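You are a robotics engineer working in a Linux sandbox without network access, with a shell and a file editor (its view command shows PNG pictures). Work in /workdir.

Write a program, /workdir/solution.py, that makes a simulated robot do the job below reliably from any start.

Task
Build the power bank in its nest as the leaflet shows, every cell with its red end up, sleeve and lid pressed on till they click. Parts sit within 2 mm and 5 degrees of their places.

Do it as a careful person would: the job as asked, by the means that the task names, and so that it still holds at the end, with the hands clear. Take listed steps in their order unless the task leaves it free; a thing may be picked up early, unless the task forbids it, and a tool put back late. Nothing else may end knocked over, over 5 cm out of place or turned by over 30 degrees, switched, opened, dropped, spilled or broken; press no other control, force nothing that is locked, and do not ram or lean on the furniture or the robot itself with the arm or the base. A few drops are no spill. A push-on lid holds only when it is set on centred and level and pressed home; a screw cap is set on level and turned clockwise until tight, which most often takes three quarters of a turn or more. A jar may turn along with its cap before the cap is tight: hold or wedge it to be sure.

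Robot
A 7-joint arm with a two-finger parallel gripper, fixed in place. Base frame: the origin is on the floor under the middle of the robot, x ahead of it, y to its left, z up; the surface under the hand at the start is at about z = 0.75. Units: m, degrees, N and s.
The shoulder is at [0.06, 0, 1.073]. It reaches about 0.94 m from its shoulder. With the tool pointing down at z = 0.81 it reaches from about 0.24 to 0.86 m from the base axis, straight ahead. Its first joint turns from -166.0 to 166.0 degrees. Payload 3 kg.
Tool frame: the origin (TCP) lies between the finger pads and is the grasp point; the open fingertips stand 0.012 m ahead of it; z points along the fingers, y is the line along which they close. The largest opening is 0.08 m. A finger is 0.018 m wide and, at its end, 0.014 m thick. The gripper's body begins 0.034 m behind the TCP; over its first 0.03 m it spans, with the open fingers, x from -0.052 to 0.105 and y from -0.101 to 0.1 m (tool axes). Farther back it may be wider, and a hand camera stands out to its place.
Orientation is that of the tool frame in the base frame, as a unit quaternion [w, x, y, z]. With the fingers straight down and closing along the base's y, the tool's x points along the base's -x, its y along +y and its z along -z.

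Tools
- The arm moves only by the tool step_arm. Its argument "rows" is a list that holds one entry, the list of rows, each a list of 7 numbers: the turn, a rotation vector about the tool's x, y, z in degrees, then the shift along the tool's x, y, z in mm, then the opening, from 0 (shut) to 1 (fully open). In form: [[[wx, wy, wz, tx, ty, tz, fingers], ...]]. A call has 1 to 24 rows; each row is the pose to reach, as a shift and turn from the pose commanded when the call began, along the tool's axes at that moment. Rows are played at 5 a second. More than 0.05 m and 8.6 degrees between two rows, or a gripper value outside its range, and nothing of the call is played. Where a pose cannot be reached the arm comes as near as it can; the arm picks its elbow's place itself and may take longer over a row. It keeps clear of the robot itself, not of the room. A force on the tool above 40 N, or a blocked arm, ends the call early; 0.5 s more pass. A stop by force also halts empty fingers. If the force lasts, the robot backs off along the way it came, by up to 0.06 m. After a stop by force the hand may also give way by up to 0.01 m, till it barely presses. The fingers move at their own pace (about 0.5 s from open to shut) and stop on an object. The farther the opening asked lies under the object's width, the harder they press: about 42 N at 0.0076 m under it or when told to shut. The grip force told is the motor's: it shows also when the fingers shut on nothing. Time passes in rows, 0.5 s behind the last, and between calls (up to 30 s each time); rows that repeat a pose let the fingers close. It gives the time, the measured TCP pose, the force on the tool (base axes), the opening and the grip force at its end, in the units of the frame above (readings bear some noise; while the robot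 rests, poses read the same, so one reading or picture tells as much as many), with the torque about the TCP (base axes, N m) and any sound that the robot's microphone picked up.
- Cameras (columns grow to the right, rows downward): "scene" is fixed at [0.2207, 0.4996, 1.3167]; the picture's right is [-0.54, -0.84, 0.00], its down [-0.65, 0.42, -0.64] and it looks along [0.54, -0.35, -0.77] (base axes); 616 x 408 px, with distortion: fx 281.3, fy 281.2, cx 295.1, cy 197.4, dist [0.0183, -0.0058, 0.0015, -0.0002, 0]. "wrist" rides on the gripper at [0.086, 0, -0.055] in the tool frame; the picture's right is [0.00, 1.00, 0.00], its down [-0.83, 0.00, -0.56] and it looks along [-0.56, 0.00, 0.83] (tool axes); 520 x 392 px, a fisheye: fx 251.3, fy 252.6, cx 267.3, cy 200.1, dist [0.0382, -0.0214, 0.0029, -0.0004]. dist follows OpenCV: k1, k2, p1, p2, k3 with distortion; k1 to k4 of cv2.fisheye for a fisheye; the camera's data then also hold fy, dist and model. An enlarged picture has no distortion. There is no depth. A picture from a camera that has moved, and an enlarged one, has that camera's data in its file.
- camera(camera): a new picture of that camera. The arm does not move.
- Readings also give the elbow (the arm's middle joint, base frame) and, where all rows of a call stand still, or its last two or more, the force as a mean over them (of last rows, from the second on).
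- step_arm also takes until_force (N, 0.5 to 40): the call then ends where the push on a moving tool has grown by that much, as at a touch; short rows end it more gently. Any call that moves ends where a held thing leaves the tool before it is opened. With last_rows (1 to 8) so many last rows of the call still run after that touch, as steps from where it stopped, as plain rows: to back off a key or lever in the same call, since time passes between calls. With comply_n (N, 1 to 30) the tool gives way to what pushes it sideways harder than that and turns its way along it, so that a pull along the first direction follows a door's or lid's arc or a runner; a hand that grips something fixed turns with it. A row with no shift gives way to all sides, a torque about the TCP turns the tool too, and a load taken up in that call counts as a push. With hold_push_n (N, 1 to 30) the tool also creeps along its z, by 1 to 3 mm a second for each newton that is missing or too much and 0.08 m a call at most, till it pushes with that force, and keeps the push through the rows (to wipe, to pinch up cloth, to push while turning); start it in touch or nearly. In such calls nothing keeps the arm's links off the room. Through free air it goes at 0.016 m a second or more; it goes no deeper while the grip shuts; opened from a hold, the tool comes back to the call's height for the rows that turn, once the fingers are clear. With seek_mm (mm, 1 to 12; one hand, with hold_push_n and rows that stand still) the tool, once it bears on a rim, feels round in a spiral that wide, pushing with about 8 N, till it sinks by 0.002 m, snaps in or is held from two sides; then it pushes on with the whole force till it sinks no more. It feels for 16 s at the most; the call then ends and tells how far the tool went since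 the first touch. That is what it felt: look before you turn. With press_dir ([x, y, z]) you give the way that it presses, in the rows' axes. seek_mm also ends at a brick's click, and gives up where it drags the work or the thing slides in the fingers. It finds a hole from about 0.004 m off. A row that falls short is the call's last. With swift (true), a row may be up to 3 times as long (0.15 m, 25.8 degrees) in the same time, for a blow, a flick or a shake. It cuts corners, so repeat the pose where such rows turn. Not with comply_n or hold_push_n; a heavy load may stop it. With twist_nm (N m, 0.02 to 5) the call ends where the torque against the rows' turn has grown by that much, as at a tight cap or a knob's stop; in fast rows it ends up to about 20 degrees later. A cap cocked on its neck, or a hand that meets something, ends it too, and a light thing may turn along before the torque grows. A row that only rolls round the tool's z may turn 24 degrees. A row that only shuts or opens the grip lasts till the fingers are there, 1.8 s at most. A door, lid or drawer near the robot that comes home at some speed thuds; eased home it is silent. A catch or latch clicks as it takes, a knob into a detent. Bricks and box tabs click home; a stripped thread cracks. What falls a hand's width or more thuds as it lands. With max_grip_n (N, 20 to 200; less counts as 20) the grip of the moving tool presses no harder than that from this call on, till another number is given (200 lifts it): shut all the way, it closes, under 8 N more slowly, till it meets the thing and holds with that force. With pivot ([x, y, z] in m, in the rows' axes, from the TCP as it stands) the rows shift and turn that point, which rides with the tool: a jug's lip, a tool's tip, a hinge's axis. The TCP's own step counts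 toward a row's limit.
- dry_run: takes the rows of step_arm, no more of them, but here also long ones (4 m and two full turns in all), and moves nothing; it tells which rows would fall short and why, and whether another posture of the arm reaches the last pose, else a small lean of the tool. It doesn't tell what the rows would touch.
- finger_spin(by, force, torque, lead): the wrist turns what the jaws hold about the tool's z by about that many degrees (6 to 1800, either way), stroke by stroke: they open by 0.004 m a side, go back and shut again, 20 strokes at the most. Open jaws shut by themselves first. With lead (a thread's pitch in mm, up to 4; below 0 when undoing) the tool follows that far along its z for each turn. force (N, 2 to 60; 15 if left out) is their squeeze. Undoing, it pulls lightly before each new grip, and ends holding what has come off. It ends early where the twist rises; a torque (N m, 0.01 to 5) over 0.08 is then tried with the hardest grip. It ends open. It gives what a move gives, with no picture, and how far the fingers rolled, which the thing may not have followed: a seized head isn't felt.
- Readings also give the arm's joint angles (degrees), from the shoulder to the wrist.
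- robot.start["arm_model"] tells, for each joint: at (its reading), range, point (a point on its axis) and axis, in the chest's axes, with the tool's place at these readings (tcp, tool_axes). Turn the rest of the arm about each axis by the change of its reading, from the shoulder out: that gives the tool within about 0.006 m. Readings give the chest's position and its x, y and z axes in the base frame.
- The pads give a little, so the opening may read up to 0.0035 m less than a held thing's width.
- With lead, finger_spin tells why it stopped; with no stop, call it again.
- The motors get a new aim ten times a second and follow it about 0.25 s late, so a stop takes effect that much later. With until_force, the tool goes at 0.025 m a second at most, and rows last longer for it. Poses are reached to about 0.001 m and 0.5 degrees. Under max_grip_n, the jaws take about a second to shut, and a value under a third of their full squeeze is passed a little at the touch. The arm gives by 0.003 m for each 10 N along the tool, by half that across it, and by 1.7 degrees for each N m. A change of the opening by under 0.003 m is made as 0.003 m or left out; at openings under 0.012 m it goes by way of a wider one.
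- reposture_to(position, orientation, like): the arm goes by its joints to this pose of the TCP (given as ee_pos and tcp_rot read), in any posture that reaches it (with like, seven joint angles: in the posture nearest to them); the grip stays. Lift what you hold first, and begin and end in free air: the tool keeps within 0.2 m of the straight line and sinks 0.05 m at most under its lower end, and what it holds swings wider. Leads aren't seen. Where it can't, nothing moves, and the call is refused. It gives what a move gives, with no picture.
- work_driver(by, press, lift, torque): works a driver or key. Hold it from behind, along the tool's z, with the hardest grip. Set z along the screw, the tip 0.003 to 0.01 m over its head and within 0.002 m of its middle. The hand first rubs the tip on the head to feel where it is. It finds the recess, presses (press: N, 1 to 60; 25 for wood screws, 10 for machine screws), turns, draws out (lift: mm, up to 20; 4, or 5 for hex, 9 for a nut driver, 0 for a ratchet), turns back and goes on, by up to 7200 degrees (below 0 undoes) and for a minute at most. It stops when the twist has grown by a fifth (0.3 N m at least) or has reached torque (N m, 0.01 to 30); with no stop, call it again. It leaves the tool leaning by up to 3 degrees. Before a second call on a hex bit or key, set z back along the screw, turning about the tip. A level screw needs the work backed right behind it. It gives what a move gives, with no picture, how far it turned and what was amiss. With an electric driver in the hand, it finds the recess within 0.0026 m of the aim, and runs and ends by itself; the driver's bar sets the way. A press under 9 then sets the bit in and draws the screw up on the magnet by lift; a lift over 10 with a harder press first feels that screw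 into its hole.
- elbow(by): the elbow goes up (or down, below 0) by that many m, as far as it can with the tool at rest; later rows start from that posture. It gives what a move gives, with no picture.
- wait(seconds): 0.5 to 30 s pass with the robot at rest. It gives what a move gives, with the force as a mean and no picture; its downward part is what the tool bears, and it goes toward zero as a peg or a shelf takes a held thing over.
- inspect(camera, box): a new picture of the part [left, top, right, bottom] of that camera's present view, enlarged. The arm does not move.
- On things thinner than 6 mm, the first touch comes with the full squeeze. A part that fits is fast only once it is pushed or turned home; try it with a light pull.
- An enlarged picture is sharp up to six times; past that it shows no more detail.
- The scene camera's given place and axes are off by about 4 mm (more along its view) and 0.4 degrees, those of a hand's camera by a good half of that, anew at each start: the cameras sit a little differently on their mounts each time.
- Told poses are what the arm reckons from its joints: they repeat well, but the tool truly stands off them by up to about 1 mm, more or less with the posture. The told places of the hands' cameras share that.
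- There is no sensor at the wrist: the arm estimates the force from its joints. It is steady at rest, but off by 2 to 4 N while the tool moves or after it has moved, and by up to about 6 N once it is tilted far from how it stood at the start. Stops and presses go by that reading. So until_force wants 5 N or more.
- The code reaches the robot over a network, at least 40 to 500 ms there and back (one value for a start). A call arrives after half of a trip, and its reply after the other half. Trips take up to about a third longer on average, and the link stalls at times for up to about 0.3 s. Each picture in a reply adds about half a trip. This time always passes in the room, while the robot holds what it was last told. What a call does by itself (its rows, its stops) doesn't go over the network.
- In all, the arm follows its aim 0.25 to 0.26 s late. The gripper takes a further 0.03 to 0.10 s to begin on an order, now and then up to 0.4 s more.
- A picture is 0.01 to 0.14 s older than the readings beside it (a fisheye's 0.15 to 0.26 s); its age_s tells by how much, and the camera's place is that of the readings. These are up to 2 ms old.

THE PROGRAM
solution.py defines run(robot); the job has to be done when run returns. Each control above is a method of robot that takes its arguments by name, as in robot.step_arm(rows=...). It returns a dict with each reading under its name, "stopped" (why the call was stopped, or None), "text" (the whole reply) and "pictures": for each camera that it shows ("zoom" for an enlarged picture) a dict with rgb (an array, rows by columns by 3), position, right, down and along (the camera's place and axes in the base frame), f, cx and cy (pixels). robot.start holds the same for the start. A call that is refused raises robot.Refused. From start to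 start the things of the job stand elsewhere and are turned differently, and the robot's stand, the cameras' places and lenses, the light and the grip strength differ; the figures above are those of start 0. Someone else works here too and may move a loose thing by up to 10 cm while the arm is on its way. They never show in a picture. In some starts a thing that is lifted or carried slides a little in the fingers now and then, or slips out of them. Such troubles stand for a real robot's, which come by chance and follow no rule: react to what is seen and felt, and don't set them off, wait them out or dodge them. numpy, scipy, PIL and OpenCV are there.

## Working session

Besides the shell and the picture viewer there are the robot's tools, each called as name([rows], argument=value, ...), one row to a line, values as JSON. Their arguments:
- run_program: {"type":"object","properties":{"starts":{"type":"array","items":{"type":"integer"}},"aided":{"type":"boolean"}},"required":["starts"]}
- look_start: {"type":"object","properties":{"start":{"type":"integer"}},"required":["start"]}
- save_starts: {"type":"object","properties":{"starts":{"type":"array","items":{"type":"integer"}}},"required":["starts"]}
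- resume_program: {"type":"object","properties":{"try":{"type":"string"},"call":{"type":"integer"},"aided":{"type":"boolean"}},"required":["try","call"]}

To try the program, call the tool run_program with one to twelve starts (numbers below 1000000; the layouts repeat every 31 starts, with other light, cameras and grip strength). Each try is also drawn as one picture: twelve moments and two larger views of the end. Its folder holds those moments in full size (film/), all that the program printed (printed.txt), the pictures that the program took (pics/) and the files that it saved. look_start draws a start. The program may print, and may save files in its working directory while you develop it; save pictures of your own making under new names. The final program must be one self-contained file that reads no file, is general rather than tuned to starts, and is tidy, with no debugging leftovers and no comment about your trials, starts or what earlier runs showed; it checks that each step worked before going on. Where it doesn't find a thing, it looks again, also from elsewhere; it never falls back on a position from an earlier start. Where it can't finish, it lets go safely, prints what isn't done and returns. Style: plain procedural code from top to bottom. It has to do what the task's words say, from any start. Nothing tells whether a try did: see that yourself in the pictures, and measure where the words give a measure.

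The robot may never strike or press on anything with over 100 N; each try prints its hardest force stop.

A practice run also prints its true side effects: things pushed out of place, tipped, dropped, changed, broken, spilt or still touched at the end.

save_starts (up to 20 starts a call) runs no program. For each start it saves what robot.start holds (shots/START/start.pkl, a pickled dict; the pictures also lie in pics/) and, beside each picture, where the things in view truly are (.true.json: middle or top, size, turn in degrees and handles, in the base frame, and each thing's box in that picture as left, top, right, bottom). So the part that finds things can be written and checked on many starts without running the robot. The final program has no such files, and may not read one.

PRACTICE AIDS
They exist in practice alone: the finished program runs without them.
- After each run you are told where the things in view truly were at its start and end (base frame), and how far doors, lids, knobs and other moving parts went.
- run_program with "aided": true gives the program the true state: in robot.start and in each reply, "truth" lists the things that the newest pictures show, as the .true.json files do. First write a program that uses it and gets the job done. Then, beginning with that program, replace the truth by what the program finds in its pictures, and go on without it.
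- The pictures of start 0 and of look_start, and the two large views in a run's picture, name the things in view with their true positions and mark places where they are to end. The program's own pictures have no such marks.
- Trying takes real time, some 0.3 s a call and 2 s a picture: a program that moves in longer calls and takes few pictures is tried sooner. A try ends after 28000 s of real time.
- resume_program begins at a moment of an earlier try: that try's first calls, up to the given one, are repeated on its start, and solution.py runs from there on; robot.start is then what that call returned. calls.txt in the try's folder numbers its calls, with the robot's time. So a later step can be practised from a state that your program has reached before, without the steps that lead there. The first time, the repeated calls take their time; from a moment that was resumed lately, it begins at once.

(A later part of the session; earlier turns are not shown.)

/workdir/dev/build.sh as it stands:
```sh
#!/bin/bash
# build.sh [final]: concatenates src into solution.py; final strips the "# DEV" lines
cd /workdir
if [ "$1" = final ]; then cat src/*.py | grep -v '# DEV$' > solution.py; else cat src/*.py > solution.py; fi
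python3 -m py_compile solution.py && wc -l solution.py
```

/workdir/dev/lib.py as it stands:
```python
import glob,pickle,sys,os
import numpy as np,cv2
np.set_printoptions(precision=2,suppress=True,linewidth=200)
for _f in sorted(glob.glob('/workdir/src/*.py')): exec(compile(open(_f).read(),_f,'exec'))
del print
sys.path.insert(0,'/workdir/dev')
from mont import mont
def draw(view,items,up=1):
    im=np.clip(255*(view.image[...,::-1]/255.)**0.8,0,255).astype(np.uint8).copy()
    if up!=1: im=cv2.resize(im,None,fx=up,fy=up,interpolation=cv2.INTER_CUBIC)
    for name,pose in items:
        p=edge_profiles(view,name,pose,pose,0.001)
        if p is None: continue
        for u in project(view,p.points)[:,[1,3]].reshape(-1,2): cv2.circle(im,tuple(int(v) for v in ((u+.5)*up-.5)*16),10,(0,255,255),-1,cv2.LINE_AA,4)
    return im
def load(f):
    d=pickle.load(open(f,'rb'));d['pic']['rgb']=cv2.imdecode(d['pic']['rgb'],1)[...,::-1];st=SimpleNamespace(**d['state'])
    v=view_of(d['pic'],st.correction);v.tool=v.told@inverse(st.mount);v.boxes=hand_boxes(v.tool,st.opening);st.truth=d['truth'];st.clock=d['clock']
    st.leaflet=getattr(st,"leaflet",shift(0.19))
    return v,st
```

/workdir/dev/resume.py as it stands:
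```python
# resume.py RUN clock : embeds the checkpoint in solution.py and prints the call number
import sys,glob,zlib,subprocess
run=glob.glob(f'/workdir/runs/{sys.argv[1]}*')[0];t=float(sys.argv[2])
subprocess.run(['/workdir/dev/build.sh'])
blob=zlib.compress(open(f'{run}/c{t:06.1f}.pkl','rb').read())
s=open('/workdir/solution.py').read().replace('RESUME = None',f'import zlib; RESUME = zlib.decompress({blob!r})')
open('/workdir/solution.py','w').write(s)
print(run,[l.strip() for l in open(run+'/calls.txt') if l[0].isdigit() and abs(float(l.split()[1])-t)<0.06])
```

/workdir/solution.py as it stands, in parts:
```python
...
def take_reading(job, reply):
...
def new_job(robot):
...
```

```bash
cd /workdir; cat src/70_handle.py src/80_job.py | head -330
```

```text
# ---------------------------------------------------------------- taking and putting

def in_the_way(job, view, without=None):
    """The boxes of all parts but one, for working out what a picture can't show."""
    boxes = [box for part in job.built + job.loose if part is not without for box in boxes_of(part.name, part.pose)]
    return boxes + (boxes_of(job.held.name, view.tool @ job.held.pose) if job.held else [])


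def among_parts(job, view, without=None):
    """The same view with the nest and all parts but one in the way."""
    return seen_past(view, in_the_way(job, view, without) + boxes_of("nest", job.nest))


def measure(job, part, spread):
    """Looks at a loose part and fits it anew, by its edges and its colour; raises Trouble if it isn't there."""
    view = among_parts(job, with_white(job, look(job, corners_of(part.name, part.pose, 12 * MM))), part)
    fits = []
    for allowed in ([1.5, 1.5, 0.5, 0, 0, 1.5], spread):
        pose, support = fit_part([view], part.name, part.pose, allowed)
        match = cell_match(view, pose) if part.name == "cell" else colour_matches([view], part.name, pose)[0] + 0.4
        note(part.name, pose, support, part.pose); print("   match", round(match, 2))  # DEV
        if support > 0.6 and match > 0.6:
            fits.append((support * min(match, 1)**2, pose))
    if not fits:
        lose(job, part)
        raise Trouble(f"the {part.name} is not where it was")
    part.pose = max(fits, key=lambda fit: fit[0])[1]


def measure_held(job):
    """Finds how the held part sits between the fingers. Tells whether it could be made out."""
    held = job.held
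    view = look(job, corners_of(held.name, job.tool @ held.pose, 10 * MM))
    view.boxes += [box for part in job.built + job.loose for box in boxes_of(part.name, part.pose)]
    spreads = [0.8, 0.5, 0.8, 0.4, 0.7, 0.5], [3, 0.7, 3, 0.6, 4, 0.7], [10, 1, 10, 1.5, 16, 1.5]
    pose, support = likeliest_fit([view], held.name, view.tool @ held.expected, spreads, view.tool @ shift(z=6 * MM))
    note("held " + held.name, inverse(view.tool) @ pose, support, held.pose)  # DEV
    if support > 0.5:
        held.pose = inverse(view.tool) @ pose
        if displacement(held.name, held.pose, held.expected) > 1.2 * MM:
            held.expected = held.pose
    return support > 0.5


def displacement(name, a, b):
    """How far a part's corners move at the most from one pose to another."""
    return np.linalg.norm(corners_of(name, a, 0) - corners_of(name, b, 0), axis=1).max()


def pick(job, part, grasp):
    """Goes to a part, measures it from near by, takes it and lifts it clear."""
    tool = part.pose @ grasp.pose
    job.failed_grasps.append(tool)
    set_fingers(job, grasp.opening)
    travel(job, backed(tool, 55 * MM), [tool, raised(tool, 30 * MM)])
    for spread in ([10, 10, 0.5, 0, 0, 8], [2, 2, 0.5, 0, 0, 2]):
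        before = part.pose
        measure(job, part, spread)
        tool = part.pose @ grasp.pose
        approach(job, backed(tool, 28 * MM), 6 * MM)
        if displacement(part.name, before, part.pose) < 3 * MM:
            break
    move_exactly(job, backed(tool, 24 * MM), 0.9 * MM)
    lose(job, part)
    if move(job, job.aim @ shift(z=24 * MM), 2.5 * MM, guard=7, rest=1) and distance(job.tool, tool) > 2 * MM:
        move(job, backed(job.aim, 30 * MM), 10 * MM)
        raise Trouble(f"the fingers met something on the way to the {part.name}")
    move_exactly(job, tool, 0.7 * MM)
    if grasp.feels:
        move(job, raised(job.aim, -5 * MM), 0.6 * MM, guard=5)
    set_fingers(job, 0)
    if abs(job.opening - grasp.width + MM) > 2.5 * MM:
        set_fingers(job, grasp.opening)
        move(job, backed(job.aim, 30 * MM), 10 * MM)
        raise Trouble(f"the {part.name} was not gripped")
    job.failed_grasps.pop()
    pose = inverse(job.tool) @ part.pose
    job.held = SimpleNamespace(name=part.name, pose=pose, expected=pose, width=job.opening, origin=part.pose)
    move(job, raised(job.aim, 30 * MM), 6 * MM)


def let_go(job, place):
    """Opens the fingers a little and draws them back. Gives the part, which is loose again."""
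    part, width = part_of(job.held.name, canonical(job.held.name, place)), job.held.width
    job.held = None
    job.loose.append(part)
    set_fingers(job, width + 6 * MM)
    away = withdrawn(job.aim)
    move(job, backed(job.aim, 20 * MM), 5 * MM)
    move(job, away, 15 * MM)
    return part


def tool_for(job, place):
    return place @ inverse(job.held.pose)


def put_down(job, place, anyhow=False):
    """Sets the held part on the bench or in the rack and gives it as a loose part."""
    name = job.held.name
    travel(job, raised(tool_for(job, place), 30 * MM), [tool_for(job, place), withdrawn(tool_for(job, place))])
    if not measure_held(job) and not anyhow:
        raise Trouble(f"the {name} can't be made out in the hand")
    move_exactly(job, raised(tool_for(job, place), 22 * MM), 0.9 * MM)
    if not move(job, raised(job.aim, -18 * MM), 3 * MM, guard=7):
        move(job, raised(job.aim, -7 * MM), 0.8 * MM, guard=5)
    elif not anyhow:
        move(job, raised(job.aim, 30 * MM), 10 * MM)
        raise Trouble(f"something lies where the {name} was to be put")
    return let_go(job, place)


def carry_out(job, plan):
    """Takes a part and puts it down elsewhere. One that was let go on an edge is searched for anew."""
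    pick(job, plan.part, plan.grasp)
    part = put_down(job, plan.place)
    part.moves = plan.part.moves + 1
    if part.name in SIDES and not is_upright(part.pose):
        lose(job, part)
        take_stock(job, 0)


def drag(job, part):
    """Draws a part that can't be taken where it lies into the open."""
    tools = drag_for(job, part)
    if tools is None:
        return
    start, end = tools
    set_fingers(job, 0)
    travel(job, raised(start, 40 * MM), tools)
    move(job, raised(start, 8 * MM), 8 * MM, guard=7)
    touched = move(job, raised(start, -12 * MM), 1.5 * MM, guard=5)
    move(job, shift(*(end - start)[:3, 3]) @ job.aim, 3 * MM, may_stop=ANY_REASON, push=7 if touched else None)
    move(job, raised(job.aim, 40 * MM), 10 * MM)
    part.pose = shift(*(end - start)[:3, 3]) @ part.pose


def lay_aside(job):
    """Puts the held part back where it was taken from, or else on a free place."""
    held = job.held
    part = part_of(held.name, held.origin)
    grasp, boxes = grasp_of(inverse(held.pose), held.width, 0), obstacles(job)
    places = [(0, held.origin)] if distance(held.origin, job.nest) > 0.1 else []
    if held.name == "cell":
        places += free_slots(job, part)
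    else:
        places += free_places(job, part, attitude_of(held.origin), [(way, 1) for way in range(0, 360, 45)], 0.63)
    place, _ = cheapest([(cost, (cost, pose)) for cost, pose in places],
                        lambda place: place[0] + place_cost(job, place[1], grasp, boxes))
    if not place:
        raise Trouble(f"there is no place to lay the {held.name} aside")
    put_down(job, place[1], anyhow=True)


# ---------------------------------------------------------------- work at the nest

def look_at_nest(job):
    """A picture of the nest and of all that is in or over it."""
    parts = [part_of("nest", job.nest)] + job.built + [part for part in job.loose if part is job.unsettled]
    if job.held:
        parts.append(part_of(job.held.name, job.tool @ job.held.pose))
    points = np.concatenate([corners_of(part.name, part.pose, 3 * MM) for part in parts])
    points = points[in_picture(job.lens, project(camera_now(job), points))]
    return look(job, points if len(points) else None)


def arm_error(job, views):
    """The motion from where the nest is to where it seems to be in the arm's present posture."""
    views = [seen_past(view, in_the_way(job, view)) for view in views]
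    motion, support = fit_parts(views, [part_of("nest", job.nest)], [1.3, 1.3, 1.3, 0, 0, 0.3])
    note("arm error", motion @ job.nest, support, job.nest)  # DEV
    return motion if support > 0.6 and distance(motion @ job.nest, job.nest) < 2.5 * MM else np.eye(4)


def release_height(job, seat):
    """How far above its seat the held part has to be let go for the fingers to stay clear."""
    boxes = obstacles(job)
    for height in np.arange(0, 30, 0.25) * MM:
        tool = raised(tool_for(job, seat), height)
        if all(gap_to(apply(tool, finger_points(job.held.width + spare)), boxes).min() > 0.7 * MM
               for spare in (0, 3 * MM, 6 * MM)):
            break
    return height


def lower(job, mouth, seat, entry):
    """Lowers the held part through the mouth, a pose over its seat, as far as the fingers can go with it.
    Tells whether it got there."""
    height = release_height(job, seat)
    start, end = max(entry, height) + 2 * MM, height or -1.5 * MM
    move_exactly(job, raised(tool_for(job, mouth), start))
    touched = move(job, raised(job.aim, max(end - start, -12 * MM)), 1.2 * MM, guard=7, rest=1)
    if not touched and end - start < -12 * MM:
        touched = move(job, raised(seat @ inverse(mouth) @ job.aim, end - start + 12 * MM), 2 * MM, guard=7, rest=1)
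    for _ in range(2):
        left = (job.tool @ job.held.pose)[2, 3] - seat[2, 3] - height
        print(f"lower {job.held.name} release {height*1e3:.1f} left {left*1e3:.1f} touched {touched}", job.reply["contact_force"], (inverse(seat) @ job.tool @ job.held.pose)[:2, 3] * 1e3)  # DEV
        if left < 2.2 * MM:
            return True
        if touched:
            break
        touched = move(job, raised(job.aim, -2.5 * MM), 0.8 * MM, guard=5, rest=1)
    return False


def insert(job, mouth, seat, entry, clear):
    """Brings the held part from a clear height over its seat down onto it; it begins to enter at the entry's
    height. Where it lands on a rim, it is lifted, measured anew and tried a little to the side."""
    error = None
    for dx, dy in ((0, 0), (0, 0), (1, 0), (-1, 0), (0, 1), (0, -1), (1, 1), (-1, -1), (1, -1), (-1, 1)):
        if not measure_held(job):
            raise Trouble(f"the {job.held.name} can't be made out in the hand")
        move(job, raised(tool_for(job, mouth), clear), 8 * MM)
        if not move(job, raised(tool_for(job, mouth), entry + 7 * MM), 5 * MM, guard=9):
            if error is None or dx == dy == 0:
                error = arm_error(job, [look_at_nest(job)])
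            aside = shift(1.3 * MM * dx, 1.3 * MM * dy)
            if lower(job, error @ mouth @ aside, error @ seat @ aside, entry):
                return
        move(job, raised(tool_for(job, mouth), clear), 8 * MM)
    raise Trouble(f"the {job.held.name} does not go in")


def find_in_nest(job, part):
    """Looks at a part in the nest from where the hand is and, but for a cell, also from straight above.
    Tells whether it is there."""
    views = [look_at_nest(job)]
    across = shift(*0.7 * (part.pose - camera_now(job).pose)[:2, 3], 15 * MM)
    if part.name != "cell" and go_if_able(job, across @ job.aim):
        views.append(look_at_nest(job))
    error = arm_error(job, views)
    views = [among_parts(job, view, part) for view in views]
    spreads = [1, 1, 0.6, 0.7, 0.7, 1], [3, 3, 4, 4, 4, 4], [9, 9, 12, 11, 11, 11]
    pose, support = likeliest_fit(views, part.name, error @ part.pose, spreads)
    note("seated " + part.name, inverse(error) @ pose, support, part.pose)  # DEV
    if support < 0.55 or (part.name == "cell" and cell_match(views[0], pose) < 0.6):
        return False
    part.pose = inverse(error) @ pose
    return True


def sits_right(part, seat):
    off = inverse(seat) @ part.pose
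    slack, tilt = (2.5 * MM, 4.5) if part.name == "cell" else (1.6 * MM, 1.8)
    return np.abs(off[:2, 3]).max() < slack and abs(off[2, 3]) < 2.2 * MM and angle_between(off[:3, 2], UP) < tilt


def touch_top(job, part, seat):
    """Sets the fingertips lightly on a part's top."""
    top = apply(part.pose, [0, 0, height_of(part.name)])
    level = shift(*top + 12 * MM * UP) @ turn("z", heading(part.pose[:3, 0]))
    over = min((level @ turn("z", flip) @ DOWN for flip in (0, 180)),
               key=lambda pose: angle_between(pose[:3, 0], job.tool[:3, 0]))
    set_fingers(job, 34 * MM if part.name in SNAP_FITS else 0)
    travel(job, raised(over, 28 * MM), [over])
    move(job, raised(over, 7 * MM), 7 * MM)
    if not move(job, raised(over, seat[2, 3] - part.pose[2, 3] - 11 * MM), 1 * MM, guard=6):
        raise Trouble(f"the {part.name} was not felt")


def nudge(job, part, seat):
    """Slides a part that hangs on a rim over its seat with the fingertips, and pushes it down."""
    touch_top(job, part, seat)
    if part.name != "cell":
        middle, way = part.pose[:3, 3], heading(seat[:3, 0]) - heading(part.pose[:3, 0])
        move(job, raised(job.aim, -2 * MM), rest=1)
        move(job, shift(*seat[:2, 3], middle[2]) @ turn("z", way) @ shift(*-middle) @ job.aim, 0.7 * MM, rest=1)
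    move(job, raised(job.aim, seat[2, 3] - part.pose[2, 3] - 4 * MM), 0.8 * MM, guard=6)
    move(job, raised(job.tool, 50 * MM), 10 * MM)
    set_fingers(job, 60 * MM)
    part.pose = seat


def press_home(job, part):
    """Presses on a part's top with the fingertips, harder and harder, till it clicks or the arm stops."""
    touch_top(job, part, part.pose)
    touching = job.tool
    for _ in range(16):
        print("press", round((job.tool[2, 3] - touching[2, 3]) * 1e3, 1), job.reply["contact_force"])  # DEV
        if job.clicks or move(job, raised(job.aim, -2.2 * MM), rest=1, may_stop=ANY_REASON):
            break
    move(job, raised(touching, 45 * MM), 6 * MM)


# ---------------------------------------------------------------- the job

BENCH_HEIGHT = 0.75
STEPS = ["plate", "spacer"] + ["cell"] * 6 + ["cap", "board", "sleeve", "lid"]
# Per part, in mm over the bench: its underside when it is set on, and when it begins to enter.
LEVELS = {"plate": (9, 18), "spacer": (10.9, 18), "cell": (10.9, 30.9), "cap": (68, 75.9), "board": (78.1, 80.2),
          "sleeve": (19, 80.2), "lid": (85.5, 94.6)}
CARRIERS = {"cell": "spacer", "cap": "spacer", "board": "cap"}
SNAP_FITS = ("sleeve", "lid")


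def built(job, name):
    return [part for part in job.built if part.name == name]


def seat_of(job, name, like=np.eye(4)):
    """Where the next part belongs, going by the part that takes it; turned as near to a pose as it may be."""
    pose = built(job, CARRIERS[name])[0].pose if name in CARRIERS else job.nest
    way = heading(pose[:3, 0]) + (0 if pose[:3, 0] @ like[:3, 0] > 0 else 180)
    if name == "cell":
        holes = [pose @ shift(x * MM, y * MM) for x, y in HOLES]
        free = [hole for hole in holes if all(distance(hole, cell.pose) > 10 * MM for cell in built(job, "cell"))]
        under = [hole for hole in free if np.linalg.norm((hole - like)[:2, 3]) < 11 * MM]
        pose, way = (under + free)[0], heading(like[:3, 0])
    return shift(*pose[:2, 3], job.bench[2, 3] + LEVELS[name][0] * MM) @ turn("z", way)


def seat_choices(job, name):
    seat = raised(seat_of(job, name), {"cell": 14 * MM, "plate": 12 * MM}.get(name, 0))
    return [(0, seat @ turn("z", way)) for way in range(0, 360, 20 if name == "cell" else 180)]


def fetch_far_parts(job):
    """Brings the far parts nearer while the stack in the nest is too low to bar the way to them."""
    later = SimpleNamespace(**{**vars(job), "built": list(job.built), "loose": list(job.loose)})
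    for name in STEPS[len(job.built):]:
        part = next((part for part in later.loose if part.name == name), None)
        if part and name not in ("plate", "spacer", "cell") and not part.moves:
            plan = plan_for(later, part, seat_choices(later, name))
            far = np.linalg.norm((middle_of(part) - job.shoulder)[:2]) > 0.78
            plan = (not plan or (far and not plan.seats)) and handier_move(job, part)
            if plan:
                print("early", name, round(plan.cost, 1))  # DEV
                carry_out(job, plan)
        later.loose = [other for other in later.loose if other is not part]
        later.built.append(part_of(name, seat_of(later, name)))
```

```bash
cd /workdir; cat src/70_handle.py src/80_job.py | tail -n +331; cat src/50_look.py
```

```text
def fetch(job, name):
    """Gets a part into the hand so that it can be seated, first putting it handier if need be.
    Gives the seat, turned as suits the grasp."""
    for _ in range(8):
        parts = sorted((part for part in job.loose if part.name == name),
                       key=lambda part: (-part.moves, apply(inverse(job.bench), middle_of(part))[1]))
        if not parts:
            raise Trouble(f"no {name} is to be seen")
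        plan = next_move(job, parts, seat_choices(job, name))
        if not plan:
            drag(job, parts[0])
            lose(job, parts[0])
            raise Trouble(f"the {name} could not be taken where it lay")
        print("move", plan.part.name, plan.seats, round(plan.cost, 1), round(plan.grasp.cost, 1), round(plan.grasp.width * 1e3), (inverse(job.bench) @ plan.place)[:3, 3])  # DEV
        if plan.seats:
            pick(job, plan.part, plan.grasp)
            return seat_of(job, name, plan.place)
        carry_out(job, plan)
    raise Trouble(f"the {name} could not be put handy")


def set_in_place(job, name):
    """Fetches a part, brings it onto its seat and lets it go there."""
    seat = mouth = fetch(job, name)
    if name == "sleeve":
        mouth = shift(*(built(job, "cap")[0].pose - seat)[:2, 3]) @ seat
    entry = (LEVELS[name][1] - LEVELS[name][0]) * MM
    top = max(corners_of(part.name, part.pose, 0)[:, 2].max() for part in [part_of("nest", job.nest)] + job.built)
    tool, clear = tool_for(job, mouth), top - seat[2, 3] + 12 * MM
    lowest = raised(tool, min(entry, 14 * MM) if name == "cell" else entry)
    travel(job, raised(tool, clear), [lowest, withdrawn(lowest)])
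    job.clicks = 0
    insert(job, mouth, seat, entry, clear)
    job.unsettled = let_go(job, seat)


def settle(job):
    """Makes sure that the part that was let go in the nest sits right, and presses a snap fit home.
    A part that can't be put right where it is counts as loose again."""
    part = job.unsettled
    for nudges in range(3):
        seat = seat_of(job, part.name, part.pose)
        if part.name in SNAP_FITS and job.clicks:
            break
        if not find_in_nest(job, part):
            lose(job, part)
            raise Trouble(f"the {part.name} is not to be seen in the nest")
        if sits_right(part, seat):
            break
        if nudges == 2 or distance(part.pose, seat) > 20 * MM:
            print("TROUBLE (take out)", part.name)  # DEV
            job.unsettled, part.moves = None, 9
            return
        print("TROUBLE (nudge)", part.name)  # DEV
        nudge(job, part, seat)
    if part.name in SNAP_FITS:
        part.pose = seat
        for _ in range(3):
            if not job.clicks:
                press_home(job, part)
        if not job.clicks:
            job.unclicked.append(part.name)
    job.loose = [other for other in job.loose if other is not part]
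    job.built.append(part)
    job.unsettled, job.clicks = None, 0


def get_free(job):
    """Lays down what the hand holds and takes the hand up."""
    job.aim, job.unsettled = job.tool, None
    if job.held:
        lay_aside(job)
    move(job, raised(job.aim, max(0, job.bench[2, 3] + 0.24 - job.aim[2, 3])), 15 * MM)


def find_missing(job, views, attempt):
    """Searches for the parts whose places aren't known. One that lies on its seat is left to be settled there."""
    for name in missing(job):
        part = search(job, views, name, attempt)
        if part:
            part.moves = int(name == "cell")
            job.loose.append(part)
            print("found", name, middle_of(part), part.pose[:3, 2]); compare(job)  # DEV
            if name == STEPS[len(job.built)] and is_upright(part.pose):
                if distance(part.pose, seat_of(job, name, part.pose)) < 20 * MM:
                    job.unsettled = part


def take_stock(job, attempt):
    """Checks that the loose parts still lie where they did, and searches for those that don't."""
    views = overview(job, attempt)
    find_leaflet(job, views)
    for part in job.loose:
        if weighed(views, part.name, part.pose, [3, 3, 1, 0, 0, 3]).score < 0.4:
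            print("gone", part.name)  # DEV
            lose(job, part)
    find_missing(job, views, attempt)


def prepare(job):
    """Finds the nest, the leaflet and the parts, and learns how the camera sits on the hand. Which way round
    the sleeve lies shows only from near by."""
    views = find_nest(job)
    find_leaflet(job, views)
    survey(job, views)
    calibrate(job)
    job.ready = True
    for sleeve in [part for part in job.loose if part.name == "sleeve"]:
        lose(job, sleeve)
    find_missing(job, views, 0)


def new_job(robot):
    job = SimpleNamespace(robot=robot, ready=False, held=None, unsettled=None, loose=[], built=[], unclicked=[],
                          last_seen={}, failed_grasps=[], clicks=0, mounts=[], correction=np.eye(4),
                          fingers=FULL_OPENING)
    take_reading(job, robot.start)
    job.aim = job.tool
    job.arm, job.chest = robot.start["arm_model"], np.array(robot.start["chest position"])
    job.shoulder = job.chest + job.arm["point"][0]
    job.lens = view_of(robot.start["pictures"]["wrist"])
    job.mount = inverse(job.tool) @ job.lens.told
    job.bench = job.nest = shift(z=BENCH_HEIGHT)
    job.leaflet = shift(0.14)
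    return job


def build_next(job):
    """Carries out the next step of the leaflet."""
    count = len(job.built)
    for _ in range(3):
        checkpoint(job, STEPS[count])  # DEV
        if not job.unsettled:
            if count == 0:
                fetch_far_parts(job)
            set_in_place(job, STEPS[count])
        settle(job)
        if len(job.built) > count:
            return
    raise Trouble(f"the {STEPS[count]} won't sit right")


def leave(job):
    """Leaves the hand empty, open and clear of the work."""
    try:
        get_free(job)
    except (Trouble, job.robot.Refused) as trouble:
        print(f"Trouble: {trouble}.")
    if job.held:
        job.held = None
        move(job, raised(job.tool, job.bench[2, 3] - job.tool[2, 3]), 4 * MM, guard=6, may_stop=ANY_REASON)
        set_fingers(job, job.opening + 10 * MM)
        move(job, raised(job.aim, 0.1), 15 * MM, may_stop=ANY_REASON)


def run(robot):
    job = new_job(robot)
    if RESUME: vars(job).update(pickle.loads(RESUME))  # DEV
    failures = 0
    while len(job.built) < len(STEPS) and failures < 7:
        try:
            if failures:
                get_free(job)
            if job.ready:
                take_stock(job, failures)
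            else:
                prepare(job)
            if missing(job):
                take_stock(job, failures + 1)
            build_next(job)
            failures = 0
        except (Trouble, robot.Refused) as trouble:
            print(f"Trouble: {trouble}.")
            failures += 1
            checkpoint(job, "trouble")  # DEV
    leave(job)
    undone = STEPS[len(job.built):] + [f"the click of the {name}" for name in job.unclicked]
    print("Not done: " + ", ".join(undone) + "." if undone else "Done: the power bank is built.")
# ---------------------------------------------------------------- looking with the wrist camera

def camera_now(job):
    """The wrist camera as it stands now, without a picture."""
    return SimpleNamespace(**{**vars(job.lens), "pose": job.tool @ job.mount @ job.correction})


def look(job, points=None):
    """Takes a picture, enlarged round some points if they are given."""
    take_reading(job, job.robot.wait(seconds=0.5))
    check_hold(job)
    if points is None:
        reply = job.robot.camera(camera="wrist")
    else:
        pixels = project(camera_now(job), points)
        size = np.array(job.lens.image.shape[1::-1])
        half = np.maximum((pixels.max(0) - pixels.min(0)) / 2 + 6, 45)
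        middle = np.clip((pixels.max(0) + pixels.min(0)) / 2, 30, size - 30)
        box = np.r_[np.maximum(middle - half, 0), np.minimum(middle + half, size)]
        reply = job.robot.inspect(camera="wrist", box=[int(v) for v in box])
    picture = reply["pictures"]["wrist" if points is None else "zoom"]
    job.picture_truth = reply.get("truth")  # DEV
    view = view_of(picture, job.correction)
    job.mounts.append(vector_of(inverse(job.mount) @ inverse(job.tool) @ view.told))
    view.tool = view.told @ inverse(job.mount)
    view.boxes = hand_boxes(view.tool, job.opening)
    keep_view(job, picture, view)  # DEV
    return view


def corners_of(name, pose, margin=6 * MM):
    signs = np.array([[a, b, c] for a in (-1, 1) for b in (-1, 1) for c in (-1, 1)])
    return apply(pose, np.concatenate([middle + signs * (half + margin) for middle, half in BODIES[name]]))


def viewpoint(job, point, bearing, lean, away):
    """The tool's pose that has a point in the middle of the picture. The fingers lean toward the bearing."""
    tool = turn("z", bearing) @ turn("y", -lean) @ DOWN
    return shift(*(point - apply(tool @ job.mount, [0, 0, away]))) @ tool


def go_if_able(job, target):
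    """Takes the tool to a pose if there is room for the hand and the arm reaches it. Tells whether it did."""
    if not hand_fits(target, job.opening, obstacles(job), 12 * MM) or not len(postures(job, [target])[0]):
        return False
    travel(job, target)
    return True


def go_to_look(job, point, bearing, lean, away):
    return go_if_able(job, viewpoint(job, point, bearing, lean, away))


def solve_camera(job, views, spread, height, doubt):
    """Fits the nest in each picture, and then both its pose and how the camera sits on the hand.
    The bench's height is known to within the doubt."""
    sightings = []
    for view in views:
        view.pose = view.told @ job.correction
        pose, support = fit_part([view], "nest", job.nest, spread, loose=np.array([2, 2, 2, 2, 2, 1]))
        note("nest", pose, support, job.nest)  # DEV
        if support > 0.6:
            sightings.append((view, project(view, corners_of("nest", pose, 0)), support**2))
    if len(sightings) < 3:
        raise Trouble("the nest was not seen well enough")

    def misfit(x):
        nest = shift(*x[6:9]) @ job.nest @ turn("z", x[9])
        misses = [x[:3] / (6 * MM), x[3:6] / 0.012, [(nest[2, 3] - height) / doubt]]
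        for view, pixels, weight in sightings:
            view.pose = view.told @ step_of(x[:6])
            misses.append((project(view, corners_of("nest", nest, 0)) - pixels).ravel() * weight / np.sqrt(len(pixels)))
        return np.concatenate(misses)

    x = least_squares(misfit, np.zeros(10), x_scale="jac").x
    job.correction, job.nest = step_of(x[:6]), shift(*x[6:9]) @ job.nest @ turn("z", x[9])
    print("calib", x[:3] * 1e3, np.degrees(x[3:6]), job.nest[:3, 3], np.std(misfit(x)[7:]) * 8)  # DEV


def calibrate(job):
    """Looks at the nest from several sides and feels its height, to learn how the camera sits on the hand."""
    bearing = heading(job.nest[:3, 3] - job.shoulder)
    viewpoints = (0, 0, 0.24), (-65, 0, 0.17), (10, -25, 0.17), (90, 0, 0.17), (170, 0, 0.17), (110, 25, 0.18)
    views = [look(job, corners_of("nest", job.nest, 9 * MM)) for side, lean, away in viewpoints
             if go_to_look(job, apply(job.nest, [0, 0, 10 * MM]), bearing + side, lean, away)]
    solve_camera(job, views, [8, 8, 8, 0, 0, 3], job.nest[2, 3], 0.5 * MM)
    height = touch_rim(job, bearing)
    for spread in ([3, 3, 3, 0, 0, 1], [1.5, 1.5, 1.5, 0, 0, 0.5]):
        solve_camera(job, views, spread, height, 0.05 * MM)
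    job.mount = job.mount @ step_of(np.mean(job.mounts, 0))
    for part in job.loose:
        part.pose = raised(part.pose, job.nest[2, 3] - job.bench[2, 3])
    job.bench = job.nest @ turn("z", -90)


def touch_rim(job, bearing):
    """Sets the fingertips lightly on the foot's rim and gives the height of the bench."""
    over = min((job.nest @ turn("z", flip) @ shift(z=RIM + 12 * MM) @ DOWN for flip in (0, 180)),
               key=lambda pose: abs((heading(-pose[:3, 0]) - bearing - 45 + 180) % 360 - 180))
    job.fingers = 38 * MM
    travel(job, raised(over, 30 * MM), [over])
    move(job, raised(over, 7 * MM), 10 * MM)
    if not move(job, raised(over, -9 * MM), 0.8 * MM, guard=6):
        raise Trouble("the foot's rim was not felt")
    height = job.tool[2, 3] - 12 * MM - RIM
    move(job, raised(over, 40 * MM), 15 * MM)
    return height
```

```bash
cd /workdir; for s in 240 243 244 246 247; do echo "== $s"; ls runs/018_start$s/c*.pkl | tail -14 | xargs -n1 basename | tr '\n' ' '; echo; grep -n -E "TROUBLE|Trouble|found|=====" runs/018_start$s/log.txt | tail -24 | cut -c1-150; done
```

```text
== 240
c1482.6.pkl c1523.5.pkl c1595.4.pkl c1633.4.pkl c1729.1.pkl c1831.5.pkl c1870.0.pkl c1921.6.pkl c1959.7.pkl c2109.2.pkl c2244.2.pkl c2283.9.pkl c2348.6.pkl c2388.7.pkl 
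500:Trouble: the board slipped out of the fingers (emulated).
501:===== trouble 1633.4
550:===== board 1729.1
551:Trouble: no board is to be seen.
552:===== trouble 1729.1
601:found board [0.555 0.702 0.766] [ 0.036  0.83  -0.556]
603:===== board 1831.5
604:Trouble: the board could not be taken where it lay.
605:===== trouble 1870.0
629:found board [0.55  0.702 0.766] [ 0.067  0.788 -0.612]
631:===== board 1921.6
632:Trouble: the board could not be taken where it lay.
633:===== trouble 1959.7
702:===== board 2109.2
703:Trouble: no board is to be seen.
704:===== trouble 2109.2
771:found board [0.574 0.703 0.765] [ 0.189  0.776 -0.602]
773:===== board 2244.2
774:Trouble: the board could not be taken where it lay.
775:===== trouble 2283.9
808:found board [0.574 0.703 0.765] [ 0.148  0.835 -0.53 ]
810:===== board 2348.6
811:Trouble: the board could not be taken where it lay.
812:===== trouble 2388.7
== 243
c1905.6.pkl c1940.0.pkl c2012.1.pkl c2030.4.pkl c2059.2.pkl c2078.8.pkl c2116.5.pkl c2137.6.pkl c2176.3.pkl c2208.8.pkl c2247.5.pkl c2272.9.pkl c2314.9.pkl c2346.6.pkl 
724:found board [0.587 0.096 0.767] [ 0.026 -0.002 -1.   ]
726:===== board 2012.1
727:Trouble: the board could not be taken where it lay.
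728:===== trouble 2030.4
745:found board [0.529 0.096 0.767] [ 0.006  0.01  -1.   ]
747:===== board 2059.2
748:Trouble: the board could not be taken where it lay.
749:===== trouble 2078.8
766:found board [0.477 0.065 0.767] [-0.019  0.011 -1.   ]
768:===== board 2116.5
769:Trouble: the board could not be taken where it lay.
770:===== trouble 2137.6
787:found board [0.447 0.013 0.767] [-0.017  0.008 -1.   ]
789:===== board 2176.3
790:Trouble: the board could not be taken where it lay.
791:===== trouble 2208.8
808:found board [ 0.404 -0.008  0.765] [ 0.784 -0.014 -0.62 ]
810:===== board 2247.5
811:Trouble: the board could not be taken where it lay.
812:===== trouble 2272.9
829:found board [ 0.431 -0.018  0.765] [-0.792  0.007 -0.611]
831:===== board 2314.9
832:Trouble: the board could not be taken where it lay.
833:===== trouble 2346.6
== 244
c1432.7.pkl c1461.3.pkl c1498.2.pkl c1522.8.pkl c1561.4.pkl c1586.9.pkl c1625.3.pkl c1647.1.pkl c1684.3.pkl c1705.5.pkl c1739.0.pkl c1760.5.pkl c1803.7.pkl c1853.8.pkl 
495:found board [0.69  0.087 0.766] [ 0.039 -0.006 -0.999]
497:===== board 1498.2
498:Trouble: the board could not be taken where it lay.
499:===== trouble 1522.8
514:found board [0.638 0.058 0.766] [-0.013 -0.014 -1.   ]
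516:===== board 1561.4
517:Trouble: the board could not be taken where it lay.
518:===== trouble 1586.9
533:found board [0.587 0.028 0.767] [-0.008 -0.004 -1.   ]
535:===== board 1625.3
536:Trouble: the board could not be taken where it lay.
537:===== trouble 1647.1
550:found board [ 0.536 -0.002  0.766] [ 0.005 -0.006 -1.   ]
552:===== board 1684.3
553:Trouble: the board could not be taken where it lay.
554:===== trouble 1705.5
571:found board [ 0.508 -0.053  0.767] [ 0.006 -0.001 -1.   ]
573:===== board 1739.0
574:Trouble: the board could not be taken where it lay.
575:===== trouble 1760.5
588:found board [ 0.457 -0.083  0.766] [ 0.035 -0.009 -0.999]
590:===== board 1803.7
591:Trouble: the board could not be taken where it lay.
592:===== trouble 1853.8
== 246
c1633.0.pkl c1660.9.pkl c1717.5.pkl c1742.5.pkl c1780.7.pkl c1803.8.pkl c1843.5.pkl c1866.8.pkl c1905.7.pkl c1929.7.pkl c1964.4.pkl c1986.8.pkl c2025.7.pkl c2048.9.pkl 
509:found board [0.825 0.196 0.767] [ 0.008 -0.001 -1.   ]
511:===== board 1717.5
512:Trouble: the board could not be taken where it lay.
513:===== trouble 1742.5
530:found board [0.826 0.137 0.766] [ 0.008  0.015 -1.   ]
532:===== board 1780.7
533:Trouble: the board could not be taken where it lay.
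534:===== trouble 1803.8
549:found board [0.826 0.078 0.767] [ 0.002  0.001 -1.   ]
551:===== board 1843.5
552:Trouble: the board could not be taken where it lay.
553:===== trouble 1866.8
569:found board [0.825 0.137 0.767] [ 0.008  0.005 -1.   ]
571:===== board 1905.7
572:Trouble: the board could not be taken where it lay.
573:===== trouble 1929.7
590:found board [0.826 0.078 0.767] [ 0.003  0.005 -1.   ]
592:===== board 1964.4
593:Trouble: the board could not be taken where it lay.
594:===== trouble 1986.8
607:found board [0.827 0.137 0.767] [ 0.005  0.008 -1.   ]
609:===== board 2025.7
610:Trouble: the board could not be taken where it lay.
611:===== trouble 2048.9
== 247
c0239.9.pkl c0255.1.pkl c0285.9.pkl c0337.5.pkl c0368.9.pkl c0458.0.pkl c0537.8.pkl c0562.0.pkl c0597.7.pkl c0622.4.pkl c0658.6.pkl c0683.8.pkl c0720.0.pkl c0744.4.pkl 
130:===== spacer 285.9
131:Trouble: the spacer could not be taken where it lay.
132:===== trouble 337.5
149:found spacer [0.838 0.441 0.761] [-0.002  0.001  1.   ]
151:===== spacer 368.9
166:TROUBLE (stress) spacer [ -2. -31.  66.] z [ 0. -0.  1.] 455.1
167:Trouble: the spacer slipped out of the fingers (emulated).
168:===== trouble 458.0
208:found spacer [0.762 0.162 0.76 ] [-0.     0.001 -1.   ]
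210:===== spacer 537.8
211:Trouble: the spacer could not be taken where it lay.
212:===== trouble 562.0
231:found spacer [0.772 0.191 0.76 ] [-0.    -0.005 -1.   ]
233:===== spacer 597.7
234:Trouble: the spacer could not be taken where it lay.
235:===== trouble 622.4
254:found spacer [0.743 0.141 0.76 ] [ 0.006 -0.001 -1.   ]
256:===== spacer 658.6
257:Trouble: the spacer could not be taken where it lay.
258:===== trouble 683.8
277:found spacer [0.774 0.191 0.76 ] [ 0.005  0.001 -1.   ]
279:===== spacer 720.0
280:Trouble: the spacer could not be taken where it lay.
281:===== trouble 744.4
```

```bash
cd /workdir; cat src/57_search.py; cat dev/views.py
```

```text
# ---------------------------------------------------------------- searching for a part in any attitude

LOOKALIKES = {"cap": "cell", "board": "lid", "lid": "board"}


def colour_map(job, view, name):
    """How much each pixel speaks for a part being there, or against it. Known parts may hide it,
    and those of its own colour tell nothing."""
    likeness = tint(name, cv2.GaussianBlur(view.image, (0, 0), 2), view.white) - 0.4
    for part in job.built + job.loose:
        outline = cv2.convexHull(project(view, corners_of(part.name, part.pose, MM)).astype(np.int32))
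        covered = cv2.fillConvexPoly(np.zeros(likeness.shape, np.uint8), outline, 1) > 0
        likeness[covered] = likeness[covered].clip(-0.1, 0 if part.name in (name, LOOKALIKES.get(name)) else 1)
    return cv2.GaussianBlur(likeness, (0, 0), 6)


def patches_of(half):
    """The middles of patches that cover a box, and their normals, as long as the patches are large."""
    counts = np.maximum(1, np.round(half / (4.5 * MM))).astype(int)
    middles, normals = [], []
    for axis in range(3):
        lines = [((np.arange(count) + 0.5) / count * 2 - 1) * size for count, size in zip(counts, half)]
        lines[axis] = np.array([-1, 1]) * half[axis]
        middles.append(np.stack(np.meshgrid(*lines), -1).reshape(-1, 3))
        normals.append(np.tile(np.eye(3)[axis] * np.prod(np.delete(half / counts, axis)), (len(middles[-1]), 1)))
    return np.concatenate(middles), np.concatenate(normals)


def poses_by_colour(job, views, name, point):
    """Draws random poses round a point toward those whose outline covers most of the part's colour.
    Gives the best few that differ."""
    points = points_of(name)[points_of(name)[:, 2] < (2 * MM if name == "board" else 1)]
    middle, half = (points.max(0) + points.min(0)) / 2, np.ptp(points, axis=0) / 2
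    patches, normals = patches_of(half)
    maps = [colour_map(job, view, name) for view in views]

    def scores_of(places, turns):
        axes = turns.as_matrix().transpose(0, 2, 1)
        spots, total = patches @ axes + places[:, None], 0
        for view, likeness in zip(views, maps):
            pixels = project(view, spots).astype(np.float32)
            facing = np.abs(np.sum(normals @ axes * unit(view.pose[:3, 3] - places)[:, None], -1))
            total = total + np.sum(facing * cv2.remap(likeness, pixels[..., 0], pixels[..., 1], cv2.INTER_LINEAR), 1)
        return total - 0.2 * np.maximum(0, job.bench[2, 3] - spots[..., 2].min(1))

    random = np.random.default_rng(0)
    places = random.uniform([*point[:2] - 0.06, job.bench[2, 3]], [*point[:2] + 0.06, point[2] + 0.04], (4000, 3))
    turns = Rotation.from_quat(random.normal(size=(4000, 4)))
    scores = scores_of(places, turns)
    for count, stride in ((400, 1), (200, 0.5), (100, 0.25), (60, 0.1)):
        best = np.argsort(-scores)[:count]
        places, turns, scores = places[best], turns[best], scores[best]
        for _ in range(25):
            tried_places = places + random.normal(0, 6 * MM * stride, (count, 3))
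            tried_turns = Rotation.from_rotvec(random.normal(0, 0.3 * stride, (count, 3))) * turns
            tried = scores_of(tried_places, tried_turns)
            better = (tried > scores) & (np.abs(tried_places - point)[:, :2].max(1) < 0.07)
            places[better], turns[better], scores[better] = tried_places[better], tried_turns[better], tried[better]
    poses = []
    for i in np.argsort(-scores):
        pose = pose_of(places[i], turns[i].as_matrix())
        if scores[i] > 0 and all(gap_to(apply(pose, patches), [(other, half)]).max() > 4 * MM for other in poses):
            poses.append(pose)
    return [way @ shift(*-middle) for pose in poses[:3] for way in (pose, pose @ turn("y", 180))]


def lettering_lean(view, pose):
    """Above 0 if the two lines of lettering on the sleeve stand upright along its z, the shorter over
    the longer; below 0 if they stand on their heads; 0 if they can't be read."""
    toward = unit(apply(inverse(pose), view.pose[:3, 3]))[1]
    face = pose @ shift(0, np.sign(toward) * 26.5 * MM, 36 * MM) @ turn("x", 90)
    colours, shown = laid_flat(view, face, np.arange(-31, 31, 0.25) * MM, np.arange(-16, 16, 0.25) * MM)
    grey = cv2.GaussianBlur(colours.mean(-1), (0, 0), 1)
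    ink = 1 - grey / ndimage.grey_closing(grey + 1e-3, 15)
    ink = ink > max(0.04, 0.35 * np.percentile(ink, 98))
    under, over = (np.nonzero(half)[1] for half in np.split(ink, 2))
    stray = ink[:16].sum() + ink[-16:].sum()
    if abs(toward) < 0.3 or not shown.all() or min(len(under), len(over)) < 400 or stray > 0.1 * ink.sum():
        return 0
    longer = np.ptp(np.percentile(under, [2, 98])) / np.ptp(np.percentile(over, [2, 98])) - 1
    print("lettering", round(longer, 2), len(under), len(over))  # DEV
    return longer if 0.07 < abs(longer) < 0.35 else 0


def close_views(job, point, attempt):
    """Enlarged pictures of the surroundings of a point, from up to three sides that nothing hides it from."""
    around = point + np.array([[x, y, z] for x in (-1, 1) for y in (-1, 1) for z in (-0.4, 0.4)]) * 0.06
    boxes = [box for part in job.built for box in boxes_of(part.name, part.pose)]
    boxes = boxes if gap_to(point[None], boxes)[0] > 5 * MM else []
    views, used = [], []
    sides = np.array([20, 135, -100, 80, -45, 180, 50, -15, 110, -135]) + (0, 25, -25)[attempt % 3]
    for lean, side in ((lean, side) for lean in (0, 15, 28) for side in sides):
        tool = viewpoint(job, point, heading(point - job.shoulder) + side, lean, 0.21)
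        fresh = len(views) < 3 and all(abs((side - other + 180) % 360 - 180) > 50 for other in used)
        if fresh and not hidden(point[None], (tool @ job.mount)[:3, 3], boxes)[0] and go_if_able(job, tool):
            views.append(with_white(job, look(job, around)))
            used.append(side)
    return views


def best_explanation(job, views, name, point, guesses):
    """The part in the pose that the pictures bear out best, if there is one that could be true."""
    solid, views = obstacles(job, job.built + job.loose), [among_parts(job, view) for view in views]
    best, best_score = None, 0.55
    for guess in guesses + ([] if name == "sleeve" else poses_by_colour(job, views, name, point)):
        pose, _ = likeliest_fit(views, name, guess, ([2.5, 2.5, 2.5, 3, 3, 3], [7, 7, 7, 11, 11, 8]))
        if name == "cell" and top_redness(views, pose) < 0:
            pose = end_for_end(name, pose)
        pose, score = fit_part(views, name, pose, [1.5, 1.5, 1.5, 2, 2, 2], loose=2)
        support = score  # DEV
        if name == "cell":
            score *= min(1, 0.1 + np.mean([cell_match(view, pose) for view in views]))
        elif name != "sleeve":
            score *= min(1, 0.2 + 1.4 * np.mean(colour_matches(views, name, pose)))
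            score -= 0.1 * (pose[2, 2] < 0)
        points = apply(pose, points_of(name))
        sunk = np.mean(rise_over(points, solid, -1.5 * MM) > 2 * MM)
        rests = sunk < 0.05 and gap_to(points, obstacles(job)).min() < 5 * MM
        print(f"   guess {middle_of(part_of(name, pose))} z {pose[:3, 2]} s {support:.2f} {score:.2f} {rests}")  # DEV
        if rests and score > best_score and not place_is_taken(job, part_of(name, pose)):
            best, best_score = pose, score
    if best is None:
        return None
    if name == "sleeve" and (sum(lettering_lean(view, best) for view in views) or best[2, 2] + 0.7) < 0:
        best = end_for_end(name, best)
    return part_of(name, canonical(name, best))


def refit_neighbours(job, views, part):
    """Fits the loose parts beside a part anew, since it may have pushed them as it fell."""
    for other in job.loose:
        if gap_to(apply(part.pose, points_of(part.name)), boxes_of(other.name, other.pose)).min() < 25 * MM:
            past = [seen_past(among_parts(job, view, other), boxes_of(part.name, part.pose)) for view in views]
            pose, support = likeliest_fit(past, other.name, other.pose, ([2, 2, 0.5, 0, 0, 2], [10, 10, 0.5, 0, 0, 10]))
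            note("neighbour " + other.name, pose, support, other.pose)  # DEV
            if support > 0.7:
                other.pose = pose


def search(job, views, name, attempt):
    """Looks closely at the places where a missing part may be: where pictures of the bench seem to show it,
    under where it was last seen, and in its seat. Gives it, or None."""
    leads = [part for part in candidates_in(job, views, name, missing(job).count(name) + sum(
        part.name == name for part in job.loose)) if part.score > 0.25 and not place_is_taken(job, part)]
    last = job.last_seen.get(name)
    if last:
        for lead in leads:
            lead.score -= np.linalg.norm((middle_of(lead) - middle_of(last))[:2])
        leads.append(part_of(name, dropped(job, last)))
        leads[-1].score = 0.5
    if name == STEPS[len(job.built)]:
        leads.append(part_of(name, seat_of(job, name, last.pose if last else np.eye(4))))
        leads[-1].score = 0.4
    print("leads", name, [(middle_of(p).round(3).tolist(), round(p.score, 2)) for p in leads])  # DEV
    for _ in range(4):
        if not leads:
            break
        point = middle_of(max(leads, key=lambda lead: lead.score))
        near = [lead.pose for lead in leads if np.linalg.norm(middle_of(lead) - point) < 0.05]
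        leads = [lead for lead in leads if np.linalg.norm(middle_of(lead) - point) > 0.03]
        close = close_views(job, point, attempt)
        keep_study(job, name, point, near, len(close))  # DEV
        part = best_explanation(job, close, name, point, near) if close else None
        if part:
            refit_neighbours(job, close, part)
            return part
    return None


def dropped(job, part):
    """The pose in which a part would first touch something if it fell straight down."""
    return raised(part.pose, np.clip(rise_over(apply(part.pose, points_of(part.name)), obstacles(job)).max(), -0.3, 0))


# views.py RUN cols size n n RUN2 n...  -> pics/a.png with the model state *before* the fit drawn if n ends with +
from lib import *
run=glob.glob(f'/workdir/runs/{sys.argv[1]}*')[0];ims=[]
for a in sys.argv[4:]:
    if '_' in a: run=glob.glob(f'/workdir/runs/{a}*')[0];continue
    v,st=load(f"{run}/v{int(a.rstrip('+')):03d}.pkl")
    items=[(p.name,p.pose) for p in st.loose+st.built]+([(st.held.name,v.tool@st.held.pose)] if st.held else [])
    im=draw(v,items if a.endswith('+') else []);cv2.putText(im,a,(5,20),0,.7,(0,255,0),2);ims.append(im)
mont(ims,'/workdir/pics/a.png',int(sys.argv[2]),int(sys.argv[3]))
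```

```bash
cd /workdir/dev; grep -n -E "TROUBLE|Trouble|=====" ../runs/018_start244/log.txt | tail -20 | head -8; python resume.py 018_start244 1461.3; head -5 ../runs/018_start244/calls.txt
```

```text
477:Trouble: the board slipped out of the fingers (emulated).
478:===== trouble 1461.3
497:===== board 1498.2
498:Trouble: the board could not be taken where it lay.
499:===== trouble 1522.8
516:===== board 1561.4
517:Trouble: the board could not be taken where it lay.
518:===== trouble 1586.9
2221 solution.py
/workdir/runs/018_start244 ['792 1461.3 s step_arm']
1 3.3 s step_arm
2 5.5 s reposture_to
3 6.6 s wait
4 6.8 s camera
5 9.7 s reposture_to
```

resume_program(try="018_start244", call=792, aided=true)

```text
start 244: the program crashed; ended at 1461 s after 0 calls; force stops 0; side effects: none; picture: runs/019_start244/film.png
truly, at the start (base frame, m): contact plate middle [0.64, 0.35, 0.762], turned -90.0 degrees; cell spacer middle [0.569, 0.5, 0.76], turned -112.0 degrees; battery cell middle [0.525, 0.396, 0.763], turned -90.0 degrees; battery cell middle [0.525, 0.361, 0.763], turned -90.0 degrees; battery cell middle [0.525, 0.327, 0.763], turned -90.0 degrees; battery cell middle [0.525, 0.294, 0.763], turned -90.0 degrees; battery cell middle [0.525, 0.259, 0.763], turned -90.0 degrees; battery cell middle [0.525, 0.226, 0.763], turned -90.0 degrees; contact cap middle [0.793, 0.107, 0.756], turned -34.0 degrees; socket board middle [0.691, 0.077, 0.758], turned -12.0 degrees; metal sleeve middle [0.572, 0.087, 0.776], turned 113.0 degrees; power bank lid middle [0.789, -0.006, 0.755], turned -14.0 degrees; power bank foot middle [0.665, 0.185, 0.762], turned -90.0 degrees
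truly, at the end (base frame, m): cell spacer middle [0.666, 0.185, 0.771], turned -90.0 degrees; battery cell middle [0.655, 0.185, 0.793], turned 17.0 degrees; battery cell middle [0.655, 0.163, 0.793], turned 6.0 degrees; battery cell middle [0.677, 0.163, 0.793], turned 65.0 degrees; battery cell middle [0.655, 0.207, 0.793], turned -169.0 degrees; contact cap middle [0.666, 0.185, 0.824], turned 90.0 degrees; socket board middle [0.689, 0.087, 0.759], turned 95.0 degrees; metal sleeve middle [0.691, -0.075, 0.777], turned -143.0 degrees; power bank lid middle [0.789, -0.006, 0.755], turned -14.0 degrees; power bank foot middle [0.665, 0.185, 0.762], turned -90.0 degrees; leaflet middle [0.961, 0.173, 0.883], turned -91.0 degrees; charger box middle [0.696, -0.243, 0.786], turned -93.0 degrees; charger box middle [0.634, -0.243, 0.786], turned -86.0 degrees; charger box middle [0.758, -0.243, 0.786], turned -96.0 degrees; charger box middle [0.572, -0.243, 0.786], turned -83.0 degrees
Traceback (most recent call last):
  File "solution.py", line 2200, in run
    job = new_job(robot)
  File "solution.py", line 2164, in new_job
    job.lens = view_of(robot.start["pictures"]["wrist"])
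                       ~~~~~~~~~~~~~~~~~~~~~~~^^^^^^^^^
KeyError: 'wrist'
```

```bash
cd /workdir/dev; python - <<'E'
s=open('resume.py').read()
s=s.replace("open('/workdir/solution.py','w').write(s)","""s=s.replace('''    job = new_job(robot)
    if RESUME: vars(job).update(pickle.loads(RESUME))  # DEV''','''    job = SimpleNamespace(robot=robot, **pickle.loads(RESUME)); take_reading(job, robot.start); job.clicks = 0; job.failed_grasps = []''')
open('/workdir/solution.py','w').write(s)""")
open('resume.py','w').write(s)
E
python resume.py 018_start244 1461.3; grep -n "pickle.loads(RESUME)" ../solution.py | cut -c1-200
```

```text
2221 solution.py
/workdir/runs/018_start244 ['792 1461.3 s step_arm']
2200:    job = SimpleNamespace(robot=robot, **pickle.loads(RESUME)); take_reading(job, robot.start); job.clicks = 0; job.failed_grasps = []
```

resume_program(try="018_start244", call=792, aided=true)

```text
start 244: the program ran to its end; ended at 2144 s after 362 calls; force stops 0; side effects: none; picture: runs/020_start244/film.png
truly, at the start (base frame, m): contact plate middle [0.64, 0.35, 0.762], turned -90.0 degrees; cell spacer middle [0.569, 0.5, 0.76], turned -112.0 degrees; battery cell middle [0.525, 0.396, 0.763], turned -90.0 degrees; battery cell middle [0.525, 0.361, 0.763], turned -90.0 degrees; battery cell middle [0.525, 0.327, 0.763], turned -90.0 degrees; battery cell middle [0.525, 0.294, 0.763], turned -90.0 degrees; battery cell middle [0.525, 0.259, 0.763], turned -90.0 degrees; battery cell middle [0.525, 0.226, 0.763], turned -90.0 degrees; contact cap middle [0.793, 0.107, 0.756], turned -34.0 degrees; socket board middle [0.691, 0.077, 0.758], turned -12.0 degrees; metal sleeve middle [0.572, 0.087, 0.776], turned 113.0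 degrees; power bank lid middle [0.789, -0.006, 0.755], turned -14.0 degrees; power bank foot middle [0.665, 0.185, 0.762], turned -90.0 degrees
truly, at the end (base frame, m): socket board middle [0.666, 0.185, 0.836], turned 90.0 degrees; metal sleeve middle [0.665, 0.185, 0.804], turned 90.0 degrees; power bank lid middle [0.665, 0.185, 0.84], turned 90.0 degrees; power bank foot middle [0.665, 0.185, 0.762], turned -90.0 degrees; leaflet middle [0.961, 0.173, 0.883], turned -91.0 degrees
Trouble: the board slipped out of the fingers.
Done: the power bank is built.
```

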